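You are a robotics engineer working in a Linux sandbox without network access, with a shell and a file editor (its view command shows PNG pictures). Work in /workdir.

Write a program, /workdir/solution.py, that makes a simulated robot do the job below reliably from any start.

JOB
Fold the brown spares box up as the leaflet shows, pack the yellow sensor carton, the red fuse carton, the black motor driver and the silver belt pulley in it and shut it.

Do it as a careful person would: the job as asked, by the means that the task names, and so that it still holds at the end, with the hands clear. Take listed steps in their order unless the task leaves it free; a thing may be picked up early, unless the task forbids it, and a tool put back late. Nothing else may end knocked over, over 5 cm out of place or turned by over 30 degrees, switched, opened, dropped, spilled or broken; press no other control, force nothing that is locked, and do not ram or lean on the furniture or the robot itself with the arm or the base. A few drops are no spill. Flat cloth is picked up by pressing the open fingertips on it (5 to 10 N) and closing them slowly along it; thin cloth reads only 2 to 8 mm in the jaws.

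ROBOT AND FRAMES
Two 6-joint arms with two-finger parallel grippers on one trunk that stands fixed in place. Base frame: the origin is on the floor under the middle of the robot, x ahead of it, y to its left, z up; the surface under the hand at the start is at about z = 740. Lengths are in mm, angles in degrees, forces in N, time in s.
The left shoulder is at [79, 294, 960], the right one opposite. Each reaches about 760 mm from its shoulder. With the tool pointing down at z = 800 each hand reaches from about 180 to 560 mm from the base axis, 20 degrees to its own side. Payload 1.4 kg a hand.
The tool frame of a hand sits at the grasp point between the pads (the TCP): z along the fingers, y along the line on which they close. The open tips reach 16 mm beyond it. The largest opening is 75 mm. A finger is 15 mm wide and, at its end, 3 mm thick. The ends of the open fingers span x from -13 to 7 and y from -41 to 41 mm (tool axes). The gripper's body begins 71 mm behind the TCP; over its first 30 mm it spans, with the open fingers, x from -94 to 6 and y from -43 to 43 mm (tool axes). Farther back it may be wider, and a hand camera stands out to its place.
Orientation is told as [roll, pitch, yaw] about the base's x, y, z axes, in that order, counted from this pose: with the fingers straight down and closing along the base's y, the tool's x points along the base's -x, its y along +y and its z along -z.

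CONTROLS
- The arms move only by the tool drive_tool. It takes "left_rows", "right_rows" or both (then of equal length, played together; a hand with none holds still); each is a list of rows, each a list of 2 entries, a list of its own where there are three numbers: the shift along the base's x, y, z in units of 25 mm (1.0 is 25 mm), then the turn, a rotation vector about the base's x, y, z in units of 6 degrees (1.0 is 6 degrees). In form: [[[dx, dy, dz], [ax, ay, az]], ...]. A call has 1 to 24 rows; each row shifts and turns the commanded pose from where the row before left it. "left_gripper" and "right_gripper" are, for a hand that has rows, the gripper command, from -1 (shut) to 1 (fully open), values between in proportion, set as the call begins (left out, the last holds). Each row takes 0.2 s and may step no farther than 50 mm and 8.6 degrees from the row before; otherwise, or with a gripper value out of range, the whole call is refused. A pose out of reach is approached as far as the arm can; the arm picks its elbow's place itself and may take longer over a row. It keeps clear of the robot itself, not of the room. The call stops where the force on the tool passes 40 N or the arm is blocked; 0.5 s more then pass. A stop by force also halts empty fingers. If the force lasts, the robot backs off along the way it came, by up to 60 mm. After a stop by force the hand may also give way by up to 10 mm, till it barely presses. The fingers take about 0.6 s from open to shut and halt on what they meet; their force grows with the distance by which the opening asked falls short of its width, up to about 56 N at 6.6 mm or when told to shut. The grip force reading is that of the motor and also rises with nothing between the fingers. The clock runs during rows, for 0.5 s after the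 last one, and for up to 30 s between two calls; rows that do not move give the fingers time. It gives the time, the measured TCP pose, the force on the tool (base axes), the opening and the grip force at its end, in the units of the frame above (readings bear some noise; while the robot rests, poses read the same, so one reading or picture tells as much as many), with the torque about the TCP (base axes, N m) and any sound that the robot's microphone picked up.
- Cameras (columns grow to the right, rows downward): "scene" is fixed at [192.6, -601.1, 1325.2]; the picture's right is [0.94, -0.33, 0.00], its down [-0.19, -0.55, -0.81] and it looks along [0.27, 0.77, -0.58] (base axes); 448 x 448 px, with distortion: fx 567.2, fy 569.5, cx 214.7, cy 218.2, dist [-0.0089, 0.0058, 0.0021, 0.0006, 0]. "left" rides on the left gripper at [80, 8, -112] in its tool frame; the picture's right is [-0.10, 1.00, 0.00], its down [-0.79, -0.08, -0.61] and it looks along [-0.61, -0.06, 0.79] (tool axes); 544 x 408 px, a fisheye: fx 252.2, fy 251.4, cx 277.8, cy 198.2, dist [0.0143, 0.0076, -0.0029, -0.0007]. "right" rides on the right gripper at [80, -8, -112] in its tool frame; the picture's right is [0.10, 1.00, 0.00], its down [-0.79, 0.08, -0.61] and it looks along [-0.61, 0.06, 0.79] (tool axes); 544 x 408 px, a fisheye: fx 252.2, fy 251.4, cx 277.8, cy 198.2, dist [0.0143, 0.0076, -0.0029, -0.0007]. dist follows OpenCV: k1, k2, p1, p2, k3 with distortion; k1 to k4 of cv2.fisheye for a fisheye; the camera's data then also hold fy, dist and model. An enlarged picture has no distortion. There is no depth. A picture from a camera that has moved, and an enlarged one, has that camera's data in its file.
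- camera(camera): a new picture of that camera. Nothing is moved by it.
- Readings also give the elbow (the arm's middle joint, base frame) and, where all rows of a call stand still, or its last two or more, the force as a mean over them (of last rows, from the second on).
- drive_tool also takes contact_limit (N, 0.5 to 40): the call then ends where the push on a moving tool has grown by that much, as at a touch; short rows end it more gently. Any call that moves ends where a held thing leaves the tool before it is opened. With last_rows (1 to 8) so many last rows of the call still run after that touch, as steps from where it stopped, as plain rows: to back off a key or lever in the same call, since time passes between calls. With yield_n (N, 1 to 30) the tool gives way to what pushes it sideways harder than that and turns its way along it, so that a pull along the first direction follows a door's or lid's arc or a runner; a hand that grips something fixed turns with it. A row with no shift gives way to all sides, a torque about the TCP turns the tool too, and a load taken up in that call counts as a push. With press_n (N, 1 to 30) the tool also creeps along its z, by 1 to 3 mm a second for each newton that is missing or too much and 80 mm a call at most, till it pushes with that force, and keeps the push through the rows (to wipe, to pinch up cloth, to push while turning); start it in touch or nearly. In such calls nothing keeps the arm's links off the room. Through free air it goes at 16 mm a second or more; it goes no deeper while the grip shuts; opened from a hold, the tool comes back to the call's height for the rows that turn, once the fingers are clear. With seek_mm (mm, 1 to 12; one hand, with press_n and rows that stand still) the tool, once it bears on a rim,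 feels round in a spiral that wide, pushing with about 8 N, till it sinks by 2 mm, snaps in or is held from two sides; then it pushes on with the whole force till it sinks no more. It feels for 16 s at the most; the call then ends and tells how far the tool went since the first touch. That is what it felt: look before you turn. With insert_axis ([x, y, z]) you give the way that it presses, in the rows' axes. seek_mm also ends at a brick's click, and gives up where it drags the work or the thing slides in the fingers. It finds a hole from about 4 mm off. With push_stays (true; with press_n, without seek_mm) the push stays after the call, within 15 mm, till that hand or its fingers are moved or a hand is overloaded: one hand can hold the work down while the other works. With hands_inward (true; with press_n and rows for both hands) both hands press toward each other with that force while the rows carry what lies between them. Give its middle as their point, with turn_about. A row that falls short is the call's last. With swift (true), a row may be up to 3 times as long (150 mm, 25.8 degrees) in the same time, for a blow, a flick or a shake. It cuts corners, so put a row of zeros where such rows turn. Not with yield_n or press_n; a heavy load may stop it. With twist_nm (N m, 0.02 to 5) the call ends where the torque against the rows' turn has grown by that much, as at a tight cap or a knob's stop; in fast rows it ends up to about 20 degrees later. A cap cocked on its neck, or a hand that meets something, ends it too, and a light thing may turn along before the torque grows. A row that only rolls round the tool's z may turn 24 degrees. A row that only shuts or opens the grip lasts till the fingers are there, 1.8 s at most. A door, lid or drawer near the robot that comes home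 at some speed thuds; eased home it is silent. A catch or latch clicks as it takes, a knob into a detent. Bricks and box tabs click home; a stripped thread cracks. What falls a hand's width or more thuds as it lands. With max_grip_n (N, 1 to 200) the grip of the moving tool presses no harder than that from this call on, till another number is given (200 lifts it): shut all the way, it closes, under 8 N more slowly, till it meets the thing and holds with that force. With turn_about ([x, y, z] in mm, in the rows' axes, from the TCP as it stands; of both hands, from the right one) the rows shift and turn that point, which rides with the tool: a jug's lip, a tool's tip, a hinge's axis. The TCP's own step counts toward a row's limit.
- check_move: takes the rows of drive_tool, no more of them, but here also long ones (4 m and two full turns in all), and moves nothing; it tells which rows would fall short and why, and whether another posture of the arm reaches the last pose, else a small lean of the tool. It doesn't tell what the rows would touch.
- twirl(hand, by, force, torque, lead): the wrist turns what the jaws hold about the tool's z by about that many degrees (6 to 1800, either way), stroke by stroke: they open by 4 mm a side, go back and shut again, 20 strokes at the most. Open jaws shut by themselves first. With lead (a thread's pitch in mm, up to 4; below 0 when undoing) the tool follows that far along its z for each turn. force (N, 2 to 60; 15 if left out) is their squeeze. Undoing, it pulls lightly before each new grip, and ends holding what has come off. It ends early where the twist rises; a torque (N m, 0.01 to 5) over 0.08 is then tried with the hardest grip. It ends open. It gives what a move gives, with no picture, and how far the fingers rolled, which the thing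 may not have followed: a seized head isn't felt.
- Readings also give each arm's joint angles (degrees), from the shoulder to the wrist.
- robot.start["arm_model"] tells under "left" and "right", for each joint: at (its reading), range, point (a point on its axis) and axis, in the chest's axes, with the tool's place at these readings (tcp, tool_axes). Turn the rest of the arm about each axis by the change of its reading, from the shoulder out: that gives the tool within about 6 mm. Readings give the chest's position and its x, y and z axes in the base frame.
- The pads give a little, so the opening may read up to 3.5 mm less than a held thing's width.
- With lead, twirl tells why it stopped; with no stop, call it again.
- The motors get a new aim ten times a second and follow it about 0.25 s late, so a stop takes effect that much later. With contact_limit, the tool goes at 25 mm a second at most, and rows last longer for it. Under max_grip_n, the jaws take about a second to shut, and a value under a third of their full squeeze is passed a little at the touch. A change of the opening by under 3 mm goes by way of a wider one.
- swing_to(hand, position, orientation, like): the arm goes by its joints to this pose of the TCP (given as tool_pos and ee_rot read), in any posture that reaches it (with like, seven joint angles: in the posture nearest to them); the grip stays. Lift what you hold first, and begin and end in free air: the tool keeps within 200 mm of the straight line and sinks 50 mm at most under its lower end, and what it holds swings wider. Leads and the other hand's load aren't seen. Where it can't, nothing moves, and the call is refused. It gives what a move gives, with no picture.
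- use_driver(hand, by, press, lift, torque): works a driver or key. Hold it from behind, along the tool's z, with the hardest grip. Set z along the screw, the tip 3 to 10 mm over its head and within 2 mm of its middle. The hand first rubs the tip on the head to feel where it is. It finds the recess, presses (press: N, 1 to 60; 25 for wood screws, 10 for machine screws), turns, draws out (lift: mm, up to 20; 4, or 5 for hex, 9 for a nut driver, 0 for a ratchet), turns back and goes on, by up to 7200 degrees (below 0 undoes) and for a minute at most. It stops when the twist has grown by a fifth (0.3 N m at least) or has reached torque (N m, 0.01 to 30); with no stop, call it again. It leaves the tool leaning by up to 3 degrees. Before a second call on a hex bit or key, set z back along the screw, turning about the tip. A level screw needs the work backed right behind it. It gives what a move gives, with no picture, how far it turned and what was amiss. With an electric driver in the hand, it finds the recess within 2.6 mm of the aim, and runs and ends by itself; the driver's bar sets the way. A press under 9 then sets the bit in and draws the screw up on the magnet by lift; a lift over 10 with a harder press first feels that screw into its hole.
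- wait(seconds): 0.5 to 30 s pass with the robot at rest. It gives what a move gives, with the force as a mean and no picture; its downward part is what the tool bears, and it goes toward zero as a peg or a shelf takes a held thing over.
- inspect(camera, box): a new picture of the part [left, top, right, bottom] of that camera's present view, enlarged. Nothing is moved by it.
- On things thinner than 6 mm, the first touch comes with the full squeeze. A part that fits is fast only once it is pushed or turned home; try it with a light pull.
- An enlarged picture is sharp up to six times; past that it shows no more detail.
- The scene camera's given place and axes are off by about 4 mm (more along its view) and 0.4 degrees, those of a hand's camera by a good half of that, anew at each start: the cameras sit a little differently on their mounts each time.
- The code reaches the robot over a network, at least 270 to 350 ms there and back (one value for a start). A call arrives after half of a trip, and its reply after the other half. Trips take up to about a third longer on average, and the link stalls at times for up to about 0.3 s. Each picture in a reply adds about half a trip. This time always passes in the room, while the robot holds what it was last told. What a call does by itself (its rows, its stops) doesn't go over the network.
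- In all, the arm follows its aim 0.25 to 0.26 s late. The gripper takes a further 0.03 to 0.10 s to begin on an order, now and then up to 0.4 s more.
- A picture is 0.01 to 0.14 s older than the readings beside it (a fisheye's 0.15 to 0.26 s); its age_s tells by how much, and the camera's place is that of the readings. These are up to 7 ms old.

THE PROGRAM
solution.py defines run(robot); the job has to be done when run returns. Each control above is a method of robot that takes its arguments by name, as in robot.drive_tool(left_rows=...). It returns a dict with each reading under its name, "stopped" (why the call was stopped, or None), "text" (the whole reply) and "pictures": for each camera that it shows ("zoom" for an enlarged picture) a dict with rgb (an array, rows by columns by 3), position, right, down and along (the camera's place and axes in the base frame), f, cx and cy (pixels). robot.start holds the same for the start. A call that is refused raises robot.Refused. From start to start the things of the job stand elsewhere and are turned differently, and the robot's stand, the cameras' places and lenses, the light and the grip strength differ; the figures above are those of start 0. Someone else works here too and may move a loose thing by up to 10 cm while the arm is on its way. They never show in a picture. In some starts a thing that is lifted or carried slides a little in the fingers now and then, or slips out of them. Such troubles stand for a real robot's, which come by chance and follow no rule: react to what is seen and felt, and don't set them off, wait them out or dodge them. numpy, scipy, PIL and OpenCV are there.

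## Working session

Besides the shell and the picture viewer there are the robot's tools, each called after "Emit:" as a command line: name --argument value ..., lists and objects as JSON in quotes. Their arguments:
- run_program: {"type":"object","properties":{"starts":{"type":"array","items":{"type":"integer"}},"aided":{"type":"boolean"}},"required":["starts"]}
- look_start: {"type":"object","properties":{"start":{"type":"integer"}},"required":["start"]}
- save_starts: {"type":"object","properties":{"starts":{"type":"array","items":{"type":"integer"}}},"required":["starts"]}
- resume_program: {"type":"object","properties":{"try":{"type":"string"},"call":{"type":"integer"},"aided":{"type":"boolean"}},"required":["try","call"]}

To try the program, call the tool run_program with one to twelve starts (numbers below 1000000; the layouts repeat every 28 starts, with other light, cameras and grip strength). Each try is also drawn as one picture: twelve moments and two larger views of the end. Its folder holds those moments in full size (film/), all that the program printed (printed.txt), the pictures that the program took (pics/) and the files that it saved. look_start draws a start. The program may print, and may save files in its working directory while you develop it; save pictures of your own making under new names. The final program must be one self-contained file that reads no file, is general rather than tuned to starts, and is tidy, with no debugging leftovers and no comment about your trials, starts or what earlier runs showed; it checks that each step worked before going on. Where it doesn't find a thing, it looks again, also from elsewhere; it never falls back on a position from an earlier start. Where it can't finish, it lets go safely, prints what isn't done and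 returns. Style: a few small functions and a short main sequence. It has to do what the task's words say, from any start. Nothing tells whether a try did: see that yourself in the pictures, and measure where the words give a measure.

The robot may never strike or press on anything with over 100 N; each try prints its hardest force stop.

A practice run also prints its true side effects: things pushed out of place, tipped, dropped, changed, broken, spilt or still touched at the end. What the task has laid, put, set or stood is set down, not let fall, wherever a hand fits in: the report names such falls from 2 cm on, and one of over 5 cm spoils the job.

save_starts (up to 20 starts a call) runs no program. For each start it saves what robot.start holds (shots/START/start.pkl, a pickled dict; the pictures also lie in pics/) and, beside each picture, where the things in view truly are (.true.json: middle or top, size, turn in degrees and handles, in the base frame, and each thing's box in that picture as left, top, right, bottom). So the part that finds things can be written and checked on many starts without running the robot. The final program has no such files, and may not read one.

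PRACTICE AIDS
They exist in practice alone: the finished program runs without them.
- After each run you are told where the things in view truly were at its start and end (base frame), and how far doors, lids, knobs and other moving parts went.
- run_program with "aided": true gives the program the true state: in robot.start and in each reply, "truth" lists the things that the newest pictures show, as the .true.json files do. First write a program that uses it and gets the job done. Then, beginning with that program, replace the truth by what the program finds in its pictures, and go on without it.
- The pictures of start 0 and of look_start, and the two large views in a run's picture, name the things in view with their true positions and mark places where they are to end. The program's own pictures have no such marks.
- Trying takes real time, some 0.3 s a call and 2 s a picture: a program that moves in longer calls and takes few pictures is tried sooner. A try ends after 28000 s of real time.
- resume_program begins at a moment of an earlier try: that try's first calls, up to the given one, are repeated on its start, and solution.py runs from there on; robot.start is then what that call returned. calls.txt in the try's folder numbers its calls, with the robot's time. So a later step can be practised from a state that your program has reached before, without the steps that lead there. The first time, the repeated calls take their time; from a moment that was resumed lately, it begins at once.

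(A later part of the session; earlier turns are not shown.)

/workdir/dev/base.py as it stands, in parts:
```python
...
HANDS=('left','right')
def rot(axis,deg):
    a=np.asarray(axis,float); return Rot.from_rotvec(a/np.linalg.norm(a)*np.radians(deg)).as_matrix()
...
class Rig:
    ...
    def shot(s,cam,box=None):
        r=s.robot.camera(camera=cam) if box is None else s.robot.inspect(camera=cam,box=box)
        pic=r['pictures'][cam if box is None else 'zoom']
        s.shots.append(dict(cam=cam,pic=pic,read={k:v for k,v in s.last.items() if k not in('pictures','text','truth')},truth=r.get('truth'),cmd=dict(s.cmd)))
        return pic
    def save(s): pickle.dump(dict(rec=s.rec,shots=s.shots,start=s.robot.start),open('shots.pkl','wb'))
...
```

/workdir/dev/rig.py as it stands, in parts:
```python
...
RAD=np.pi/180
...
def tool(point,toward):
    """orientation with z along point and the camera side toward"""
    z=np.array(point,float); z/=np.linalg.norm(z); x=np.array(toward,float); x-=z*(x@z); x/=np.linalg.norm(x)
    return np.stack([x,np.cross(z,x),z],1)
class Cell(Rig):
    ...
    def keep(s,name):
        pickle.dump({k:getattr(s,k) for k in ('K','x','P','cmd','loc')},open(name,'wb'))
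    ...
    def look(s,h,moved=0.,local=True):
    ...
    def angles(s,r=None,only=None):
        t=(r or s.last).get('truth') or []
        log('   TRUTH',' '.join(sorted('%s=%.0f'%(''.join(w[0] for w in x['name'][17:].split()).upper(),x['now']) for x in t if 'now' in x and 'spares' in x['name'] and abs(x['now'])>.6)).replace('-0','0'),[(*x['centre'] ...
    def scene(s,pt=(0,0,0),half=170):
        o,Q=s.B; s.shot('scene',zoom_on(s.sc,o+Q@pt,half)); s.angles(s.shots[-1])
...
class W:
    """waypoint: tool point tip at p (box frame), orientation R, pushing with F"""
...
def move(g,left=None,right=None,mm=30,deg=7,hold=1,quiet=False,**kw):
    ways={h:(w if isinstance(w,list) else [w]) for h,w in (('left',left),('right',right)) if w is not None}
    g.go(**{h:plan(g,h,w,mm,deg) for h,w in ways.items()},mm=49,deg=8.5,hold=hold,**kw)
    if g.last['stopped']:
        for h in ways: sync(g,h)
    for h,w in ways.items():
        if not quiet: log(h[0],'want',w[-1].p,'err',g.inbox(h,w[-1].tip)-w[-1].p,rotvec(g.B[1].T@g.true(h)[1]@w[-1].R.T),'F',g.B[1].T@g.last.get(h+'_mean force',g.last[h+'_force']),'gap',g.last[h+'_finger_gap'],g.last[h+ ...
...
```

```bash
cd /workdir; cat dev/vis.py dev/rig.py solution.py; cat lg mont.py
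```

```text
from base import *
from scipy import ndimage
from scipy.optimize import least_squares
TABLE=740.
HALF=[(0,182),(28,182),(30.5,185),(61.5,185),(64,182),(77.2,182),(80.8,134.5),(81,127.5),(85,127.5),(85,76),(87,76),(87,132),(121.7,132),(132.3,112),(132.3,73),(134.5,73),(134.5,-73),(132.3,-73),(132.3,-111),(122,-130.7),(87.3,-130.7),(87.3,-76),(83.4,-76),(83.4,-127.3),(79.5,-127.3),(79.8,-133),(87.9,-134.6),(95.6,-139.8),(104.6,-149.6),(113,-162.3),(121.7,-179.5),(121.9,-245),(80,-262.8),(79.5,-269),(74,-270.7),(62.2,-311.2),(0,-311.2)]
OUT=np.array(HALF+[(-u,v) for u,v in HALF[-2:0:-1]])
def cam_R(pic): return np.stack([pic['right'],pic['down'],pic['along']],1)
def project(pic,Pc):
    z=np.maximum(Pc[...,2],1e-6) if pic.get('model')!='fisheye' else Pc[...,2]
    if pic.get('model')=='fisheye':
        r=np.hypot(Pc[...,0],Pc[...,1])+1e-9; t=np.arctan2(r,z); k=pic['dist']
        s=t*(1+k[0]*t**2+k[1]*t**4+k[2]*t**6+k[3]*t**8)/r; x,y=Pc[...,0]*s,Pc[...,1]*s
    else:
        x,y=Pc[...,0]/z,Pc[...,1]/z
        if 'dist' in pic:
            k1,k2,p1,p2,k3=pic['dist']; r2=np.minimum(x*x+y*y,2); s=1+k1*r2+k2*r2**2+k3*r2**3
            x,y=x*s+2*p1*x*y+p2*(r2+2*x*x),y*s+p1*(r2+2*y*y)+2*p2*x*y
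    return np.stack([x*pic['f']+pic['cx'],y*pic.get('fy',pic['f'])+pic['cy']],-1)
def samples(poly,step=4):
    P,N=[],[]
    for a,b in zip(poly,np.roll(poly,-1,0)):
        L=np.linalg.norm(b-a)
        if L<8: continue
        t=(b-a)/L
        for s in np.linspace(2.5,L-2.5,max(2,int(L/step))): P.append(a+t*s); N.append([-t[1],t[0]])
    return np.array(P),np.array(N)
def gn(res,x,scale,nprior=0,it=6):
    for _ in range(it):
        r=res(x); Jm=np.stack([(res(x+1e-2*e)-r)/1e-2 for e in np.eye(len(x))],1)
        w=1/(1+(r/scale)**2)/max(scale,0.5)**2
        if nprior: w[-nprior:]=1
        Hs=Jm.T@(Jm*w[:,None])+1e-9*np.eye(len(x)); x=x-np.linalg.solve(Hs,Jm.T@(w*r))
    return x,Hs
def brown(pic):
    a=cv2.GaussianBlur(pic['rgb'].astype('f4'),(0,0),0.7)
    return (a[...,0]-a[...,1])/(a[...,0]+a[...,1]+10),a
def fit_cam(pic,B,p,R,ranges=(30,30,20,12,8,5,3,3),draw=None):
    """B=(origin,rot) of the box; returns the refined camera pose"""
    P2,N2=samples(OUT)
    keep=~((np.abs(np.abs(P2[:,0])-86)<3.5)&(np.abs(P2[:,1])>76)&(np.abs(P2[:,1])<132)); P2,N2=P2[keep],N2[keep]
    P=B[0]+np.c_[P2,0*P2[:,0]]@B[1].T; N=np.c_[N2,0*P2[:,0]]@B[1].T
    P[:,2]=np.where(((p-P)*N).sum(1)>0,740.5,743)
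    s,a=brown(pic); H,W=s.shape; p0,R0_=p.copy(),R.copy()
    for rg in ranges:
        x=project(pic,(P-p)@R); T=np.cross([0,0,1],N)
        t=project(pic,(P+T-p)@R)-x; n=np.c_[t[:,1],-t[:,0]]; n/=np.linalg.norm(n,axis=1)[:,None]
        n*=np.sign(((project(pic,(P+N-p)@R)-x)*n).sum(1))[:,None]
        d=np.arange(-rg-3,rg+3.01,0.5); X=x[:,None]+n[:,None]*d[None,:,None]
        v=cv2.remap(s,X[...,0].astype('f4'),X[...,1].astype('f4'),cv2.INTER_LINEAR,borderValue=0)
        ok=(v[:,:-12]>0.0)&(v[:,12:]<-0.05)
        gr=(v[:,5:-7]-v[:,7:-5])*ok
        k=gr.argmax(1); i=np.arange(len(k)); good=gr[i,k]>0.02
        kk=np.clip(k[:,None]+np.arange(-2,3),0,gr.shape[1]-1); w=np.maximum(gr[i[:,None],kk],0)**2+1e-12
        off=(d[6:-6][kk]*w).sum(1)/w.sum(1)
        tgt=(x+n*off[:,None])[good]; ng=n[good]; Pg=P[good]
        if good.sum()<20: return None
        def res(q):
            Rq=Rot.from_rotvec(q[3:]/200).as_matrix()@R0_
            return np.r_[((project(pic,(Pg-p0-q[:3])@Rq)-tgt)*ng).sum(1),q/12]
        qx,Hs=gn(res,np.r_[p-p0,np.radians(rotvec(R@R0_.T))*200],max(.5,rg/5),6)
        p,R=p0+qx[:3],Rot.from_rotvec(qx[3:]/200).as_matrix()@R0_
    r=res(qx)[:-6]
    if draw:
        im=cv2.resize(pic['rgb'][...,::-1],None,fx=2,fy=2)
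        for y in project(pic,(P-p)@R): cv2.circle(im,tuple(int(c) for c in y*2+.5),1,(255,0,0),-1)
        cv2.imwrite(draw,im)
    return p,R,int((np.abs(r)<1).sum()),float(np.median(np.abs(r))),np.linalg.inv(Hs)
MOUNT={'left':(np.array([79.51,7.66,-111.65]),Rot.from_rotvec([-28.43,-31.36,91.76],degrees=True).as_matrix()),
       'right':(np.array([79.13,-7.76,-111.92]),Rot.from_rotvec([-30.57,-27.71,81.09],degrees=True).as_matrix())}
F_OUT=np.c_[np.full(10,6.6),[40.27,41.38,42.43,43.48,44.58,46.69,49.17,51.72,54.18,56.7],13.5-6*np.arange(10)]
F_IN=np.r_[[[4.1,37.7,15.5],[0.1,37.67,15.5],[-3.9,37.7,15.5]],np.c_[-7.4-4.5*np.arange(7),[37.83,37.65,37.48,37.61,37.75,37.96,38.1],13.5-6*np.arange(7)]]
def fit_mount(h,pic,gap):
    c,C=MOUNT[h]; half=np.r_[F_OUT,F_IN,[[6.0,38.8,15.5]]]+[0,(gap-75.05)/2,0]
    T=np.r_[np.gradient(F_OUT,axis=0),np.gradient(F_IN,axis=0),[[0,1,0]]]; O=np.array([[0,1,0]]*10+[[0,-1,0]]*10+[[1,0,0]])
    P,T,O=(np.r_[a,a*[1,-1,1]] for a in (half,T,O))
    a=cv2.GaussianBlur(pic['rgb'].astype('f4'),(0,0),.7)
    cam=lambda x:(c+x[:3],Rot.from_rotvec(x[3:]/8,degrees=True).as_matrix()@C)
    pr=lambda x,P:project(pic,(P-cam(x)[0])@cam(x)[1])
    x=np.zeros(6)
    for rg in (12,8,5,3,2):
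        y=pr(x,P); t=pr(x,P+T*.1)-y; n=np.c_[t[:,1],-t[:,0]]; n/=np.linalg.norm(n,axis=1)[:,None]; n*=np.sign(((pr(x,P+O)-y)*n).sum(1))[:,None]
        d=np.arange(-rg-1,rg+1.01,.25); X=(y[:,None]+n[:,None]*d[None,:,None]).astype('f4')
        v=cv2.remap(a,X[...,0],X[...,1],cv2.INTER_CUBIC)
        ins=v[:,:-8]; grey=(ins.max(-1)-ins.min(-1)<25)&(ins.max(-1)<110)
        gr=np.linalg.norm(v[:,6:-2]-v[:,2:-6],axis=-1)*(v[:,6:-2].max(-1)>v[:,2:-6].max(-1))*(grey+.2)
        k=gr.argmax(1); i=np.arange(len(k)); kk=np.clip(k[:,None]+np.arange(-4,5),0,gr.shape[1]-1); w=gr[i[:,None],kk]**2+1e-9
        tg=y+n*((d[4:-4][kk]*w).sum(1)/w.sum(1))[:,None]
        res=lambda x:np.r_[((pr(x,P)-tg)*n).sum(1),x/2]
        x,Hs=gn(res,x,max(.4,rg/6),6)
    return x,int((np.abs(res(x)[:-6])<.6).sum())
from base import *
from kin import *
from vis import *
def sk(v): return np.array([[0,-v[2],v[1]],[v[2],0,-v[0]],[-v[1],v[0],0]])
def rv(w): return Rot.from_rotvec(np.radians(w)).as_matrix()
RAD=np.pi/180
PRI=np.array([1,1.5,1.5,3,2,3]+[6,6,6,1.2,1.2,.3]+[.1,.1,.2,.2]+[2,2,2]+[.3,.3,.3,.2,.2,.2])
MEAN=np.zeros(25); MEAN[14:16]=.7,1.05
def feat(K,q):
    p,R,Jm,pt=K.fk(q,True); ax=Jm[3:].T
    mass=[pt[2],pt[3],p-R@[44,0,100]]
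    tau=[sum(np.cross(m-pt[i],[0,0,-11.8])@ax[i]/1000 for m in mass[min(i-1,2):]) for i in range(1,5)]
    O,I=np.zeros((3,3)),np.eye(3)
    link=np.array([np.r_[d,0,0,0] for d in ((pt[2]-pt[1])/260,(pt[3]-pt[2])/260,ax[1])]).T
    return np.hstack([Jm,np.block([[I,sk(pt[0]-p)*RAD],[O,I]]),Jm[:,1:5]*tau,link,np.block([[R,sk(R@[80,0,-112])@R*RAD],[O,R]])])
def tool(point,toward):
    """orientation with z along point and the camera side toward"""
    z=np.array(point,float); z/=np.linalg.norm(z); x=np.array(toward,float); x-=z*(x@z); x/=np.linalg.norm(x)
    return np.stack([x,np.cross(z,x),z],1)
class Cell(Rig):
    def __init__(s,robot,state=None):
        Rig.__init__(s,robot)
        if state:
            s.__dict__.update(pickle.load(open(state,'rb'))); return
        s.K={h:Kin(robot.start['arm_model'][h]) for h in HANDS}
        b=[t for t in robot.start['truth'] if t['name']=='brown spares box'][0]
        s.x=np.r_[MEAN,MEAN,b['centre'][:2],b['yaw']-180.]; s.P=np.diag(np.r_[PRI,PRI,1,1,.3]**2)
        s.loc={h:np.zeros(6) for h in HANDS}; s.calls=0
    def keep(s,name):
        pickle.dump({k:getattr(s,k) for k in ('K','x','P','cmd','loc')},open(name,'wb'))
    def sl(s,h): return slice(0,25) if h=='left' else slice(25,50)
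    @property
    def B(s): return np.array([s.x[50],s.x[51],TABLE]),rot([0,0,1],s.x[52])
    def q(s,h): return np.array(s.last[h+'_joint angles'])[J]
    def corr(s,h,q): return feat(s.K[h],q)[:,:19]@s.x[s.sl(h)][:19]+s.loc[h]
    def true(s,h):
        p,R=s.read(h); e=s.corr(h,s.q(h))
        if hasattr(s,'st') and h in s.st:
            st=s.st[h]; Jm=s.K[h].fk(s.q(h),True)[2]; e=e-Jm@(FLEX*(Jm[:3].T@st['F']/RAD+Jm[3:].T@np.cross(R@st['tip'],st['F']))/1000)
        pass; return p+e[:3],rv(e[3:])@R
    def inbox(s,h,tip=(0,0,16)):
        p,R=s.true(h); o,Q=s.B; return Q.T@(p+R@tip-o)
    def aim(s,h,pt,R,tip=(0,0,16)):
        """reading-space pose that puts the tool point tip at pt (box frame) with orientation R (box frame)"""
        o,Q=s.B; R=Q@R; p=o+Q@np.array(pt,float)-R@tip; a,A=p,R; q=None
        for _ in range(2):
            q,err,margin=s.K[h].ik(a,A,q); e=s.corr(h,q); a,A=p-e[:3],rv(-e[3:])@R
        if err>1 or margin<1: log('REACH',h,pt,q,err); s.save(); raise RuntimeError('reach')
        return a,A
    def to(s,h,pts,R,tip=(0,0,16),**kw):
        pts=np.atleast_2d(pts); Rs=R if isinstance(R,list) else [R]*len(pts)
        r=s.go(**{h:[s.aim(h,p,Q,tip) for p,Q in zip(pts,Rs)]},**kw); log(h[0],'want',pts[-1],'at',s.inbox(h,tip),'F',s.B[1].T@s.last[h+'_force']); return r
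    def settle(s,h,pt,R,tip=(0,0,16),tol=1.0,n=3):
        a,A=s.aim(h,pt,R,tip)
        for _ in range(n):
            p,Q=s.read(h); d=a+A@tip-p-Q@tip
            if np.abs(d).max()<tol: break
            s.go(**{h:[(s.cmd[h][0]+d,None)]},hold=1)
        log('      settled',s.inbox(h,tip),'want',pt)
    def look(s,h,moved=0.,local=True):
        s.P[50:,50:]+=np.diag([moved,moved,moved/5])**2
        pic=s.shot(h); F=feat(s.K[h],s.q(h)); tp,tR=s.read(h); 
        if not hasattr(s,'mounts'): s.mounts={}
        if len(s.mounts.get(h,[]))<3 and s.last[h+'_finger_gap']>74:
            s.mounts.setdefault(h,[]).append(fit_mount(h,pic,s.last[h+'_finger_gap'])[0])
        mo=np.median(s.mounts[h],axis=0); c=tp+tR@(MOUNT[h][0]+mo[:3]); C=tR@rv(mo[3:]/8)@MOUNT[h][1]
        e=F@s.x[s.sl(h)]; D=rv(e[3:])
        f=fit_cam(pic,s.B,tp+e[:3]+D@(c-tp),D@C,draw='pics/fit%03d.jpg'%len(s.shots))
        if f is None or f[2]<50: log('NOFIT',f); return
        D=f[1]@C.T; m=np.r_[f[0]+D@(tp-c)-tp,rotvec(D)]
        H=np.zeros((6,53)); H[:,s.sl(h)]=F; H[0,50]=H[1,51]=H[5,52]=-1; H[:3,52]=-np.cross([0,0,1],tp-s.B[0])*RAD
        N0=np.diag([1,1,.8,.2,.2,.2])**2; T=np.block([[np.eye(3),-sk(tp-c)/200],[np.zeros((3,3)),np.eye(3)/200/RAD]]); N=N0+T@f[4]@T.T*6; S=H@s.P@H.T+N; G=s.P@H.T@np.linalg.inv(S)
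        dx=G@(m-e); s.x=s.x+dx; s.P=s.P-G@H@s.P
        s.loc[h]=N0@np.linalg.solve(S,m-e)*(0.7 if local else 0)
        log('look',h,'n',f[2],'sd',np.sqrt(np.diag(N-N0))[:3],'innov',m-e,'box',s.x[50:])
    def angles(s,r=None,only=None):
        t=(r or s.last).get('truth') or []
        log('   TRUTH',' '.join(sorted('%s=%.0f'%(''.join(w[0] for w in x['name'][17:].split()).upper(),x['now']) for x in t if 'now' in x and 'spares' in x['name'] and abs(x['now'])>.6)).replace('-0','0'),[(*x['centre'],x['yaw'],x['tilt']) for x in t if x['name']=='brown spares box'])
    def scene(s,pt=(0,0,0),half=170):
        o,Q=s.B; s.shot('scene',zoom_on(s.sc,o+Q@pt,half)); s.angles(s.shots[-1])
DOWN=[0,0,-1]
KP=np.array([80,80,80,10,10,10.])*RAD
FRIC=np.array([.3,1.1,.9,.7,.6,.6])
FLEX=np.array([.05,.05,.05,.7,1.05,0])
class W:
    """waypoint: tool point tip at p (box frame), orientation R, pushing with F"""
    def __init__(s,p,R,tip=(0,0,16),F=(0,0,0),mm=None,n=None):
        s.p=np.array(p,float); s.R=R; s.tip=np.array(tip,float); s.F=np.array(F,float); s.mm=mm; s.n=n
def plan(g,h,ways,mm,deg):
    o,Q=g.B; K=g.K[h]; st=g.st[h]
    p,R,F,tip0,q,fr=st['p'],st['R'],st['F'],st['tip'],st['q'],st['fr']; out=[]
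    for w in ways:
        R1=Q@w.R; a0=p+R@w.tip; a1=o+Q@w.p; F1=Q@w.F; turn=rotvec(R1@R.T)
        n=w.n or max(1,int(np.ceil(max(np.linalg.norm(a1-a0)/(w.mm or mm),np.linalg.norm(turn)/deg,np.linalg.norm(F1-F)/5))))
        for k in np.arange(1,n+1)/n:
            Rk=rv(turn*k)@R; pk=a0+(a1-a0)*k-Rk@w.tip; Fk=F+(F1-F)*k
            e=g.corr(h,q); q1,err,margin=K.ik(pk-e[:3],rv(-e[3:])@Rk,q)
            e=g.corr(h,q1); q1,err,margin=K.ik(pk-e[:3],rv(-e[3:])@Rk,q1)
            Jm=K.fk(q1,True)[2]; tau=(Jm[:3].T@Fk/RAD+Jm[3:].T@np.cross(Rk@w.tip,Fk))/1000
            fr=np.clip(fr+(q1-q)*FRIC/0.25,-FRIC,FRIC); q=q1
            qc=q+tau/KP+tau*FLEX+fr
            if err>1 or (np.minimum(qc-K.rng[:,0],K.rng[:,1]-qc)<0.3).any(): log('REACH',h,w.p,qc,err); g.save(); raise RuntimeError('reach')
            out.append(K.fk(qc))
        p,R,F=a1-R1@w.tip,R1,F1
    g.st[h]=dict(p=p,R=R,F=F,tip=ways[-1].tip,q=q,fr=fr)
    return out
def sync(g,h):
    p,R=g.true(h); g.st[h]=dict(p=p,R=R,F=np.zeros(3),tip=np.zeros(3),q=g.q(h),fr=np.zeros(6))
def move(g,left=None,right=None,mm=30,deg=7,hold=1,quiet=False,**kw):
    ways={h:(w if isinstance(w,list) else [w]) for h,w in (('left',left),('right',right)) if w is not None}
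    g.go(**{h:plan(g,h,w,mm,deg) for h,w in ways.items()},mm=49,deg=8.5,hold=hold,**kw)
    if g.last['stopped']:
        for h in ways: sync(g,h)
    for h,w in ways.items():
        if not quiet: log(h[0],'want',w[-1].p,'err',g.inbox(h,w[-1].tip)-w[-1].p,rotvec(g.B[1].T@g.true(h)[1]@w[-1].R.T),'F',g.B[1].T@g.last.get(h+'_mean force',g.last[h+'_force']),'gap',g.last[h+'_finger_gap'],g.last[h+'_finger_force'])
Cell.move=move
_init=Cell.__init__
def init(s,robot,state=None):
    _init(s,robot,state)
    if not state:
        s.st={}; s.sc=robot.start['pictures']['scene']
        for h in HANDS: sync(s,h)
Cell.__init__=init
Cell.keep=lambda s,name: pickle.dump({k:getattr(s,k) for k in ('K','x','P','cmd','loc','st','sc','mounts')},open(name,'wb'))
import sys; sys.path.insert(0,'/workdir/dev')
from rig import *
G=lambda gap: gap/37.5-1
def run(robot):
    g=Cell(robot)
    for p,R in (([0,40,150],tool([.2,0,-1],[-1,0,0])),([30,0,100],tool([0,-.3,-1],[0,1,0])),([100,-20,60],tool([0,0,-1],[0,1,0]))):
        g.move(left=W(p,R,F=[0,0,0]),hold=2); g.look('left')
    R=tool([0,0,-1],[0,1,0]); s=np.sign(R[0,1]); T=lambda gap:(0,-s*(gap/2+1),16)
    R=rot([0,1,0],2.8)@R; P=[75,10,3]; F=[0,0,-15]
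    g.move(left=[W([75,10,12],R,T(68),mm=15)],grip={'left':G(68)},hold=3); g.look('left')
    g.move(left=W(P,R,T(68),mm=4))
    g.move(left=W(P,R,T(68),F=F),hold=3); g.keep('s1.pkl')
    g.move(left=W(P,R,T(58.5),F=F,n=3),grip={'left':-1},max_grip_n=8,hold=5); g.shot('left'); g.angles(g.shots[-1])
    for a in (4,8,12,18,25):
        g.move(left=W(P,rot([0,1,0],-a)@R,T(58),F=F,n=2),hold=2); g.angles()
    g.shot('left'); g.scene()
    g.move(left=W(P,rot([0,1,0],-a)@R,T(70),F=F,n=2),grip={'left':G(70)},hold=4); g.angles()
    g.shot('left')
    g.save()
#!/bin/bash
d=$(ls -d /workdir/runs/* | tail -1); echo $d; sed 's/  */ /g; s/\[ /[/g; s/ \]/]/g' $d/log.txt | tail -n ${1:-1000}; ls $d/pics | grep -v -e json -e fit | sed 's/.png//' | tr '\n' ' '
#!/usr/bin/env python3
"""mont.py cols scale files... -> tmp/a.png"""
import sys, os
from PIL import Image, ImageDraw
cols=int(sys.argv[1]); sc=float(sys.argv[2]); fs=sys.argv[3:]
ims=[Image.open(f).convert('RGB') for f in fs]
w=int(max(i.size[0] for i in ims)*sc); h=int(max(i.size[1] for i in ims)*sc)
rows=(len(ims)+cols-1)//cols
M=Image.new('RGB',(w*cols,h*rows))
for k,(f,im) in enumerate(zip(fs,ims)):
    im=im.resize((int(im.size[0]*sc),int(im.size[1]*sc)),Image.LANCZOS)
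    ImageDraw.Draw(im).text((3,2),os.path.basename(f)[:-4],fill=(255,255,0))
    M.paste(im,((k%cols)*w,(k//cols)*h))
M.save('/workdir/tmp/a.png')
```

View /workdir/start0/pics/000_scene.png

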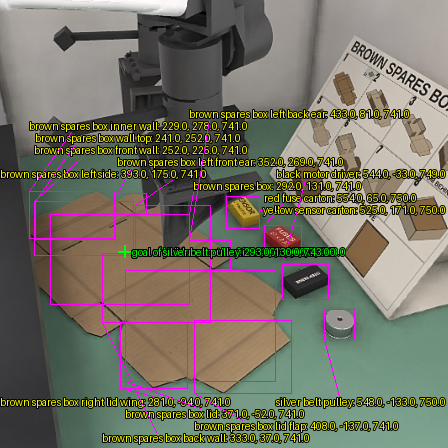

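```bash
cd /workdir; cat runs/010*/calls.txt | cut -c1-150; ./lg | cut -c1-220 | tail -22
```

```text
1 1.9 s drive_tool
2 2.2 s camera
3 6.5 s drive_tool
4 6.8 s camera
5 8.9 s drive_tool
6 9.2 s camera
7 11.7 s drive_tool
8 12.0 s camera
9 13.9 s drive_tool
10 16.1 s drive_tool
11 18.5 s drive_tool
12 18.8 s camera
13 20.6 s drive_tool
14 22.2 s drive_tool
15 23.8 s drive_tool
16 25.5 s drive_tool
17 27.2 s drive_tool
18 27.5 s camera
19 27.9 s inspect
20 30.1 s drive_tool
21 30.5 s camera
l want [100. -20. 60.] err [-0.9 0.5 -1.7] [-0.1 0.1 0.1] F [-2.8 3.1 0.1] gap 74.8 0.0
look left n 146 sd [0.7 1. 1.1] innov [-0.8 0.4 -1.1 0.2 0.4 0.2] box [341. 157. -347.]
l want [75. 10. 12.] err [-1.3 0.4 -2.3] [0.2 0.2 -0.1] F [-0.1 -0.3 1.6] gap 68.2 0.1
look left n 141 sd [1.5 1.6 6.] innov [-2.3 -2.6 5.4 0.4 -1.1 -0.1] box [341. 157. -347.]
l want [75. 10. 3.] err [-1.7 -0.1 0.1] [0.1 0.1 -0.2] F [-1. -0.7 2.9] gap 68.2 0.1
l want [75. 10. 3.] err [-2.5 1. 0.7] [0.3 0.2 -0.2] F [-3.5 -0.3 18.5] gap 67.7 0.0
l want [75. 10. 3.] err [1.8 -0.6 1.] [-0.3 -0.7 -0.3] F [2.8 -1.7 14.1] gap 56.2 9.9
 TRUTH LS=1 [(343.0, 158.0, 741.0, -167.0, 0)]
l want [75. 10. 3.] err [1.8 -1.5 0.9] [-0.6 -0.4 -0.4] F [3.7 -1.5 14.5] gap 56.1 9.4
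 TRUTH LS=5 [(343.0, 158.0, 741.0, -167.0, 0)]
l want [75. 10. 3.] err [2.1 -1.4 1.] [-0.6 -0.4 -0.4] F [3.4 -1.3 14.5] gap 55.9 8.3
 TRUTH LS=9 [(343.0, 158.0, 741.0, -167.0, 0)]
l want [75. 10. 3.] err [2.5 -1.8 1.1] [-0.7 -0.6 -0.4] F [3.2 -1.1 14.4] gap 55.4 7.6
 TRUTH LS=14 [(343.0, 158.0, 741.0, -167.0, 0)]
l want [75. 10. 3.] err [2.4 -1.7 1.3] [-0.9 -0.4 -0.4] F [3.7 -1.7 13.8] gap 55.4 4.6
 TRUTH LS=20 [(343.0, 158.0, 741.0, -167.0, 0)]
l want [75. 10. 3.] err [-2. -2.5 -1.7] [-1.2 -0.1 -0.1] F [2.4 -0.9 11.5] gap 36.7 0.1
 TRUTH LS=4 [(342.0, 157.0, 741.0, -167.0, 0)]
 TRUTH LS=4 [(344.0, 158.0, 741.0, -168.0, 0)]
l want [75. 10. 3.] err [9. -1.2 1.5] [-0.3 -2.2 0.5] F [-0.7 1.5 11.7] gap 69.1 0.1
 TRUTH LS=4 [(343.0, 157.0, 741.0, -168.0, 0)]
000_left 000_right 000_scene 002_left 005_left 007_left 010_left 015_left 022_left 023_zoom 026_left 
```

```bash
cd /workdir; cat > solution.py <<'EOF'
import sys; sys.path.insert(0,'/workdir/dev')
from rig import *
G=lambda gap: gap/37.5-1
def run(robot):
    g=Cell(robot,'/workdir/runs/010_start8/s1.pkl')
    R=tool([0,0,-1],[0,1,0]); s=np.sign(R[0,1]); T=lambda gap:(0,-s*(gap/2+1),16)
    R=rot([0,1,0],2.8)@R; P=[75,10,3]; F=[0,0,-15]
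    for top in (17,35,35,35):
        g.move(left=W(P,R,T(58.5),F=F,n=3),grip={'left':-1},max_grip_n=13,hold=5); g.angles()
        gap=g.last['left_finger_gap']
        for a in (top/2,top):
            g.move(left=W(P,rot([0,1,0],-a)@R,T(gap+2),F=F,n=4),hold=2); g.angles()
        g.shot('left')
        g.move(left=W(P,rot([0,1,0],-a)@R,T(66),F=F,n=2),grip={'left':G(66)},hold=4); g.angles()
        g.move(left=W(P,R,T(66),F=F),hold=2); g.angles()
    g.shot('left'); g.scene()
    g.keep('s2.pkl')
    g.save()
EOF
ls runs
```

```text
002_start1
003_start9
004_start9
005_start0
006_start9
007_start9
008_start8
009_start8
010_start8
```

Emit:
resume_program --try "010_start8" --call 10 --aided true

```text
start 8: the program ran to its end; ended at 62 s after 26 calls; force stops 0; side effects: spares box is still touched; spares box left side is still touched; picture: runs/011_start8/film.png
truly, at the start (base frame, mm): brown spares box middle [341.0, 157.0, 741.0], turned -167.0 degrees; yellow sensor carton middle [568.0, 211.0, 750.0], turned 4.0 degrees; brown spares box inside top [341.0, 155.0, 743.0], turned -167.0 degrees; red fuse carton middle [578.0, -61.0, 750.0], turned -129.0 degrees; black motor driver middle [530.0, -191.0, 749.0], turned 4.0 degrees; silver belt pulley middle [590.0, 90.0, 750.0], turned -145.0 degrees; yellow plug middle [253.0, -421.0, 746.0], turned -90.0 degrees; yellow plug middle [253.0, -461.0, 746.0], turned -90.0 degrees; yellow plug middle [253.0, -381.0, 746.0], turned -90.0 degrees; yellow plug middle [253.0, -341.0, 746.0], turned -90.0 degrees; brown spares box right side middle [234.0, 133.0, 741.0], turned to -0.0 degrees (shut 90.0, open 0.0); yellow lead middle [410.0, -422.0, 743.0]; yellow lead middle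 [410.0, -462.0, 743.0]; yellow lead middle [410.0, -382.0, 743.0]; brown spares box front wall middle [318.0, 257.0, 741.0], turned to -0.0 degrees (shut 90.0, open 0.0); brown spares box right front ear middle [211.0, 233.0, 741.0], turned to -0.0 degrees (shut 90.0, open 0.0)
truly, at the end (base frame, mm): brown spares box middle [338.0, 151.0, 742.0], turned -168.0 degrees; yellow sensor carton middle [568.0, 211.0, 750.0], turned 4.0 degrees; brown spares box inside top [339.0, 150.0, 743.0], turned -168.0 degrees; red fuse carton middle [578.0, -61.0, 750.0], turned -129.0 degrees; black motor driver middle [530.0, -191.0, 749.0], turned 4.0 degrees; silver belt pulley middle [590.0, 90.0, 750.0], turned -145.0 degrees; brown spares box left side middle [445.0, 175.0, 742.0], turned to 0.3 degrees (shut 90.0, open 0.0); brown spares box left front ear middle [423.0, 275.0, 742.0], turned to 0.3 degrees (shut 90.0, open 0.0); brown spares box left back ear middle [467.0, 75.0, 742.0], turned to 0.6 degrees (shut 90.0, open 0.0); brown spares box front wall middle [317.0, 251.0, 742.0], turned to 0.2 degrees (shut 90.0, open 0.0); brown spares box back wall middle [360.0, 51.0, 742.0], turned to 0.0 degrees (shut 90.0, open 0.0); brown spares box wall top middle [310.0, 280.0, 742.0], turned to -0.0 degrees (shut 90.0, open 0.0); brown spares box inner wall middle [304.0, 307.0, 742.0], turned to 0.0 degrees (shut 90.0, open 0.0); brown spares box left lid wing middle [478.0, -25.0, 742.0], turned to 0.1 degrees (shut 90.0, open 0.0); brown spares box right side middle [231.0, 128.0, 742.0], turned to 0.0 degrees (shut 90.0, open 0.0); brown spares box lid middle [380.0, -43.0, 742.0], turned to -0.0 degrees (shut 90.0, open 0.0)
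truly, parts that move: brown spares box right side turns from 90 (shut) to 0 (open) degrees: -0 at the start, -0 to -0 on the way, 0 at the end; brown spares box front wall turns from 90 (shut) to 0 (open) degrees: -0 at the start, -0 to 0.3 on the way, 0.2 at the end; brown spares box right front ear turns from 90 (shut) to 0 (open) degrees: -0 at the start, -0 to 0.1 on the way, 0.1 at the end; brown spares box wall top turns from 90 (shut) to 0 (open) degrees: -0 at the start, -0.1 to -0 on the way, -0 at the end; brown spares box left side turns from 90 (shut) to 0 (open) degrees: -0 at the start, -0 to 10 on the way, 0.3 at the end; brown spares box inner wall turns from 90 (shut) to 0 (open) degrees: -0 at the start, -0 to -0 on the way, 0 at the end; brown spares box left front ear turns from 90 (shut) to 0 (open) degrees: -0 at the start, -0 to 0.3 on the way, 0.3 at the end; brown spares box back wall turns from 90 (shut) to 0 (open) degrees: -0 at the start, -0 to 0.1 on the way, 0 at the end
```

```bash
cd /workdir; ./lg | cut -c1-200
```

```text
/workdir/runs/011_start8
l want [75. 10. 3.] err [2.5 -0. 0.8] [-0.2 -0.9 -0.5] F [2. -0.6 13.3] gap 54.6 10.0
 TRUTH LS=1 [(343.0, 157.0, 741.0, -168.0, 0)]
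l want [75. 10. 3.] err [3.8 -0.5 1.] [-0.6 -0.6 -0.5] F [3.6 -1.1 14.1] gap 54.1 8.0
 TRUTH LS=10 [(343.0, 157.0, 741.0, -168.0, 0)]
l want [75. 10. 3.] err [-0.5 -1.1 -0.8] [-0.6 -0.2 -0.] F [2.3 -1.2 13.3] gap 37.6 0.1
 TRUTH [(343.0, 157.0, 741.0, -168.0, 0)]
l want [75. 10. 3.] err [10. 0.1 1.2] [0.6 -2.1 0.6] F [-1.4 1.4 13.9] gap 65.8 0.1
 TRUTH [(344.0, 157.0, 741.0, -168.0, 0)]
l want [75. 10. 3.] err [9.2 0.7 0.3] [0.5 -2.2 -0.1] F [-2.5 1.1 16.7] gap 66.2 0.0
 TRUTH [(344.0, 157.0, 741.0, -168.0, 0)]
l want [75. 10. 3.] err [7.5 -1.4 0.8] [-0.5 -2. -0.2] F [2.8 -1.1 14.] gap 48.2 9.8
 TRUTH LS=1 [(345.0, 157.0, 742.0, -168.0, 0)]
l want [75. 10. 3.] err [1.7 -2.5 -2.6] [-1.2 -0.7 0.1] F [2.8 -0.6 11.] gap 19.1 0.1
 TRUTH LS=1 [(347.0, 158.0, 742.0, -168.0, 0)]
l want [75. 10. 3.] err [-6.6 -2. -10.1] [-1.5 1.9 -0.4] F [4.3 -1.2 6.8] gap 0.1 45.3
 TRUTH [(346.0, 159.0, 741.0, -168.0, 0)]
l want [75. 10. 3.] err [7.5 -2.4 2.1] [-0.9 -1.2 0.3] F [1.5 0. 9.1] gap 65.0 0.0
 TRUTH [(339.0, 154.0, 741.0, -168.0, 0)]
l want [75. 10. 3.] err [7. -1.5 0.3] [0.1 -1.6 -0.1] F [-3. 1.1 16.5] gap 65.9 0.0
 TRUTH [(339.0, 154.0, 742.0, -168.0, 0)]
l want [75. 10. 3.] err [3.3 -3. 1.] [-0.8 -0.8 -0.1] F [1.6 -1.2 14.5] gap 47.7 15.3
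 TRUTH [(341.0, 154.0, 742.0, -168.0, 0)]
l want [75. 10. 3.] err [2.3 -4.2 -0.9] [-1.4 -1. -0.] F [3. -1.3 12.4] gap 31.2 0.1
 TRUTH [(342.0, 155.0, 742.0, -168.0, 0)]
l want [75. 10. 3.] err [-9. -3.1 -9.5] [-1.7 2.5 -0.5] F [3.7 -1. 7.7] gap 0.0 22.9
 TRUTH [(344.0, 156.0, 741.0, -168.0, 0)]
l want [75. 10. 3.] err [7.4 -3.5 2.4] [-1. -1.3 0.6] F [1.4 0.4 8.6] gap 64.9 0.1
 TRUTH [(339.0, 152.0, 741.0, -167.0, 0)]
l want [75. 10. 3.] err [6.6 -2.1 0.4] [0.2 -1.6 -0.] F [-2.7 1. 16.3] gap 65.5 0.0
 TRUTH [(339.0, 152.0, 742.0, -167.0, 0)]
l want [75. 10. 3.] err [3.1 -3.4 0.8] [-1. -1. -0.] F [1.6 -1.3 14.6] gap 48.0 16.2
 TRUTH [(341.0, 153.0, 742.0, -167.0, 0)]
l want [75. 10. 3.] err [1.1 -4.8 -1.] [-1. -0.6 0.1] F [3. -1.2 12.3] gap 29.5 0.1
 TRUTH LS=1 [(342.0, 153.0, 742.0, -168.0, 0)]
l want [75. 10. 3.] err [-8.4 -4.1 -9.9] [-1.8 2.1 -0.9] F [3.5 -1.7 7.5] gap 0.1 45.5
 TRUTH [(345.0, 154.0, 741.0, -168.0, 0)]
l want [75. 10. 3.] err [6.9 -4.3 2.5] [-1.2 -1.1 0.2] F [1.8 0.3 8.4] gap 65.3 0.1
 TRUTH [(339.0, 152.0, 741.0, -168.0, 0)]
l want [75. 10. 3.] err [5.9 -2.9 0.3] [-0.1 -1.6 -0.2] F [-2.9 0.7 16.7] gap 65.8 0.0
 TRUTH [(338.0, 151.0, 742.0, -168.0, 0)]
 TRUTH [(338.0, 151.0, 742.0, -168.0, 0)]
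018_left 026_left 034_left 041_left 045_left 046_zoom 
```

```bash
cd /workdir; cat > solution.py <<'EOF'
import sys; sys.path.insert(0,'/workdir/dev')
from rig import *
G=lambda gap: gap/37.5-1
SG={'left':1,'right':-1}
def scoop(h,phi,gap,cam):
    s=SG[h]; R=tool([-s*np.sin(phi*RAD),0,-np.cos(phi*RAD)],[0,cam,0])
    return R,(0,np.sign(R[0,1])*s*gap/2,15.5)
CAM={'left':1,'right':-1}
def both(g,f,**kw): g.move(**{h:f(h,SG[h]) for h in HANDS},**kw)
def run(robot):
    g=Cell(robot)
    g.move(left=W([60,100,150],tool([0,-.2,-1],[0,1,0])),right=W([-60,-120,150],tool([0,.2,-1],[0,-1,0])),hold=2); g.look('left'); g.look('right')
    S={h:scoop(h,10,40,CAM[h]) for h in HANDS}
    both(g,lambda h,s:W([s*125,0,100],*S[h]),hold=2); g.look('left'); g.look('right')
    both(g,lambda h,s:W([s*138,0,40],*S[h]),hold=2); g.look('left'); g.look('right')
    both(g,lambda h,s:[W([s*138,0,8],*S[h],mm=12),W([s*138,0,0],*S[h],mm=4,F=[0,0,-3])],hold=2,grip={h:G(40) for h in HANDS})
    g.keep('s0.pkl')
    both(g,lambda h,s:W([s*134.5,0,0],*S[h],F=[-s*10,0,-2],n=5),hold=2); g.angles(); g.shot('left'); g.shot('right')
    g.keep('s1.pkl')
    for a in (8,16,25,35):
        c,n=np.cos(a*RAD),np.sin(a*RAD)
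        both(g,lambda h,s:W([s*(84+50.5*c),0,50.5*n],*S[h],F=[-s*10,0,0],n=4),hold=1); g.angles()
    g.scene(); g.keep('s2.pkl')
    both(g,lambda h,s:W([s*140,0,50.5*n],*S[h],n=4),hold=1); g.angles()
    g.scene(); g.keep('s3.pkl')
    g.save()
EOF
cat >> lg <<'EOF'
EOF
```

```text
(no output)
```

Emit:
run_program --starts '[8]' --aided true

```text
start 8: the program crashed; ended at 8 s after 4 calls; force stops 0; side effects: none; picture: runs/012_start8/film.png
truly, at the start (base frame, mm): brown spares box middle [341.0, 157.0, 741.0], turned -167.0 degrees; yellow sensor carton middle [568.0, 211.0, 750.0], turned 4.0 degrees; brown spares box inside top [341.0, 155.0, 743.0], turned -167.0 degrees; red fuse carton middle [578.0, -61.0, 750.0], turned -129.0 degrees; black motor driver middle [530.0, -191.0, 749.0], turned 4.0 degrees; silver belt pulley middle [590.0, 90.0, 750.0], turned -145.0 degrees; yellow plug middle [253.0, -421.0, 746.0], turned -90.0 degrees; yellow plug middle [253.0, -461.0, 746.0], turned -90.0 degrees; yellow plug middle [253.0, -381.0, 746.0], turned -90.0 degrees; yellow plug middle [253.0, -341.0, 746.0], turned -90.0 degrees; brown spares box right side middle [234.0, 133.0, 741.0], turned to -0.0 degrees (shut 90.0, open 0.0); yellow lead middle [410.0, -422.0, 743.0]; yellow lead middle [410.0, -462.0, 743.0]; yellow lead middle [410.0, -382.0, 743.0]; brown spares box front wall middle [318.0, 257.0, 741.0], turned to -0.0 degrees (shut 90.0, open 0.0); brown spares box right front ear middle [211.0, 233.0, 741.0], turned to -0.0 degrees (shut 90.0, open 0.0)
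truly, at the end (base frame, mm): brown spares box middle [341.0, 157.0, 741.0], turned -167.0 degrees; yellow sensor carton middle [568.0, 211.0, 750.0], turned 4.0 degrees; brown spares box inside top [341.0, 155.0, 743.0], turned -167.0 degrees; red fuse carton middle [578.0, -61.0, 750.0], turned -129.0 degrees; black motor driver middle [530.0, -191.0, 749.0], turned 4.0 degrees; silver belt pulley middle [590.0, 90.0, 750.0], turned -145.0 degrees; brown spares box right side middle [234.0, 133.0, 741.0], turned to -0.0 degrees (shut 90.0, open 0.0); brown spares box left side middle [448.0, 181.0, 741.0], turned to -0.0 degrees (shut 90.0, open 0.0); brown spares box left front ear middle [425.0, 281.0, 741.0], turned to -0.0 degrees (shut 90.0, open 0.0); brown spares box right back ear middle [256.0, 34.0, 741.0], turned to 0.0 degrees (shut 90.0, open 0.0); brown spares box right front ear middle [211.0, 233.0, 741.0], turned to -0.0 degrees (shut 90.0, open 0.0); brown spares box left back ear middle [470.0, 82.0, 741.0], turned to 0.0 degrees (shut 90.0, open 0.0); brown spares box front wall middle [318.0, 257.0, 741.0], turned to -0.0 degrees (shut 90.0, open 0.0); brown spares box back wall middle [363.0, 57.0, 741.0], turned to -0.0 degrees (shut 90.0, open 0.0); brown spares box wall top middle [312.0, 285.0, 741.0], turned to -0.0 degrees (shut 90.0, open 0.0); brown spares box inner wall middle [306.0, 313.0, 741.0], turned to -0.0 degrees (shut 90.0, open 0.0)
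truly, parts that move: brown spares box right side turns from 90 (shut) to 0 (open) degrees: -0 at the start, -0 to -0 on the way, -0 at the end; brown spares box front wall turns from 90 (shut) to 0 (open) degrees: -0 at the start, -0 to -0 on the way, -0 at the end; brown spares box right front ear turns from 90 (shut) to 0 (open) degrees: -0 at the start, -0 to -0 on the way, -0 at the end; brown spares box right back ear turns from 90 (shut) to 0 (open) degrees: 0 at the start, 0 to 0 on the way, 0 at the end; brown spares box left front ear turns from 90 (shut) to 0 (open) degrees: -0 at the start, -0 to -0 on the way, -0 at the end; brown spares box wall top turns from 90 (shut) to 0 (open) degrees: -0 at the start, -0 to -0 on the way, -0 at the end; brown spares box back wall turns from 90 (shut) to 0 (open) degrees: -0 at the start, -0 to -0 on the way, -0 at the end; brown spares box inner wall turns from 90 (shut) to 0 (open) degrees: -0 at the start, -0 to -0 on the way, -0 at the end
Traceback (most recent call last):
  File "solution.py", line 14, in run
    both(g,lambda h,s:W([s*125,0,100],*S[h]),hold=2); g.look('left'); g.look('right')
    ~~~~^^^^^^^^^^^^^^^^^^^^^^^^^^^^^^^^^^^^^^^^^^^^
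  File "solution.py", line 9, in both
    def both(g,f,**kw): g.move(**{h:f(h,SG[h]) for h in HANDS},**kw)
                        ~~~~~~^^^^^^^^^^^^^^^^^^^^^^^^^^^^^^^^^^^^^^
  File "/workdir/dev/rig.py", line 111, in move
    g.go(**{h:plan(g,h,w,mm,deg) for h,w in ways.items()},mm=49,deg=8.5,hold=hold,**kw)
    ~~~~^^^^^^^^^^^^^^^^^^^^^^^^^^^^^^^^^^^^^^^^^^^^^^^^^^^^^^^^^^^^^^^^^^^^^^^^^^^^^^^
  File "/workdir/dev/base.py", line 37, in go
    if short or 'short' in s.last['text']: log([l for l in s.last['text'].split('\n') if 'short' in l],list(k for k in s.last if '_' not in k)); s.save(); raise RuntimeError('short')
                                                                                                                                                           ^^^^^^^^^^^^^^^^^^^^^^^^^^^
RuntimeError: short
```

```bash
cd /workdir; ./lg | cut -c1-200
```

```text
/workdir/runs/012_start8
l want [60. 100. 150.] err [-1.4 0.3 -3.] [0.1 0.4 -0.3] F [-0.4 -0.5 1.4] gap 74.8 0.1
r want [-60. -120. 150.] err [-1.5 0.1 -1.] [-0. 0.1 0.1] F [-4. -3.1 -1.2] gap 74.6 0.1
look left n 271 sd [1. 0.5 0.7] innov [-3.7 -0.9 -0.4 -0. 0.2 4.6] box [341. 157. -347.1]
look right n 221 sd [1.3 0.5 0.9] innov [-2. 6.2 -0.7 1.4 -1.4 -1.6] box [341.1 157. -347.]
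['left hand out of reach, approached as far as the arm can: row 5 (row 5: the arm would meet the other arm; short by 23.0 mm and 3.0 degrees)', 'right hand out of reach, approached as far as the arm c
000_left 000_right 000_scene 002_left 003_right 
```

```bash
cd /workdir; grep short runs/012*/log.txt | cut -c1-500; ls runs/012*/film; python3 -c "
import pickle,sys
sys.path.insert(0,'dev')
from rig import *
d=pickle.load(open('runs/012_start8/shots.pkl','rb'))
for h in HANDS:
    m=d['start']['arm_model'][h]
    for k,v in m.items(): print(h,k,v)
"
```

```text
['left hand out of reach, approached as far as the arm can: row 5 (row 5: the arm would meet the other arm; short by 23.0 mm and 3.0 degrees)', 'right hand out of reach, approached as far as the arm can: row 5 (row 5: the arm would meet the other arm; short by 9.0 mm and 1.0 degrees)'] ['stopped', 'text', 't', 'left hand out of reach, approached as far as the arm can', 'right hand out of reach, approached as far as the arm can', "left joints allow a turn about the tool's z of", "right joints all
00_0s.png
01_0s.png
02_0s.png
03_6s.png
04_6s.png
05_6s.png
06_6s.png
07_6s.png
08_6s.png
09_8s.png
10_8s.png
11_8s.png
left at [26.22, 7.6, 0.0, 88.84, 83.4, 90.5, 25.73]
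left range [[-148.0, 173.0], [-88.0, 118.0], [0.0, 0.0], [2.0, 175.0], [-88.0, 88.0], [2.0, 178.0], [-118.0, 118.0]]
left point [[60.0, 300.0, -40.9], [77.9, 291.1, 0.0], [77.9, 291.1, 0.0], [109.3, 275.7, 261.7], [333.7, 165.2, 293.8], [369.3, 147.7, 219.9], [334.1, 165.4, 184.5]]
left axis [[0.0, 0.0, -1.0], [0.4418, 0.8971, 0.0], [0.0, 0.0, 0.0], [0.4418, 0.8971, 0.0], [0.4418, 0.8971, 0.0], [0.8971, -0.4418, 0.0027], [-0.0063, -0.0066, 1.0]]
left slides [False, False, False, False, False, False, False]
left tcp [291.0, 166.6, 53.3]
left tool_axes [[-0.9999, 0.0085, -0.0063], [0.0085, 0.9999, 0.0067], [0.0063, 0.0066, -1.0]]
right at [-27.06, 5.69, 0.0, 96.34, 78.37, 90.68, -26.4]
right range [[-148.0, 173.0], [-88.0, 118.0], [0.0, 0.0], [2.0, 175.0], [-88.0, 88.0], [2.0, 178.0], [-118.0, 118.0]]
right point [[60.0, -300.0, -40.9], [77.8, -309.1, 0.0], [77.8, -309.1, 0.0], [101.1, -321.0, 262.7], [325.7, -435.7, 270.3], [360.4, -453.4, 196.0], [324.8, -435.7, 161.0]]
right axis [[0.0, 0.0, 1.0], [0.4549, 0.8906, 0.0], [0.0, 0.0, 0.0], [0.4549, 0.8906, 0.0], [0.4549, 0.8906, 0.0], [-0.8905, 0.4549, 0.0071], [-0.0117, -0.0074, -0.9999]]
right slides [False, False, False, False, False, False, False]
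right tcp [279.3, -436.2, 30.5]
right tool_axes [[-0.9999, 0.0115, 0.0116], [0.0115, 0.9999, -0.0075], [-0.0117, -0.0074, -0.9999]]
```

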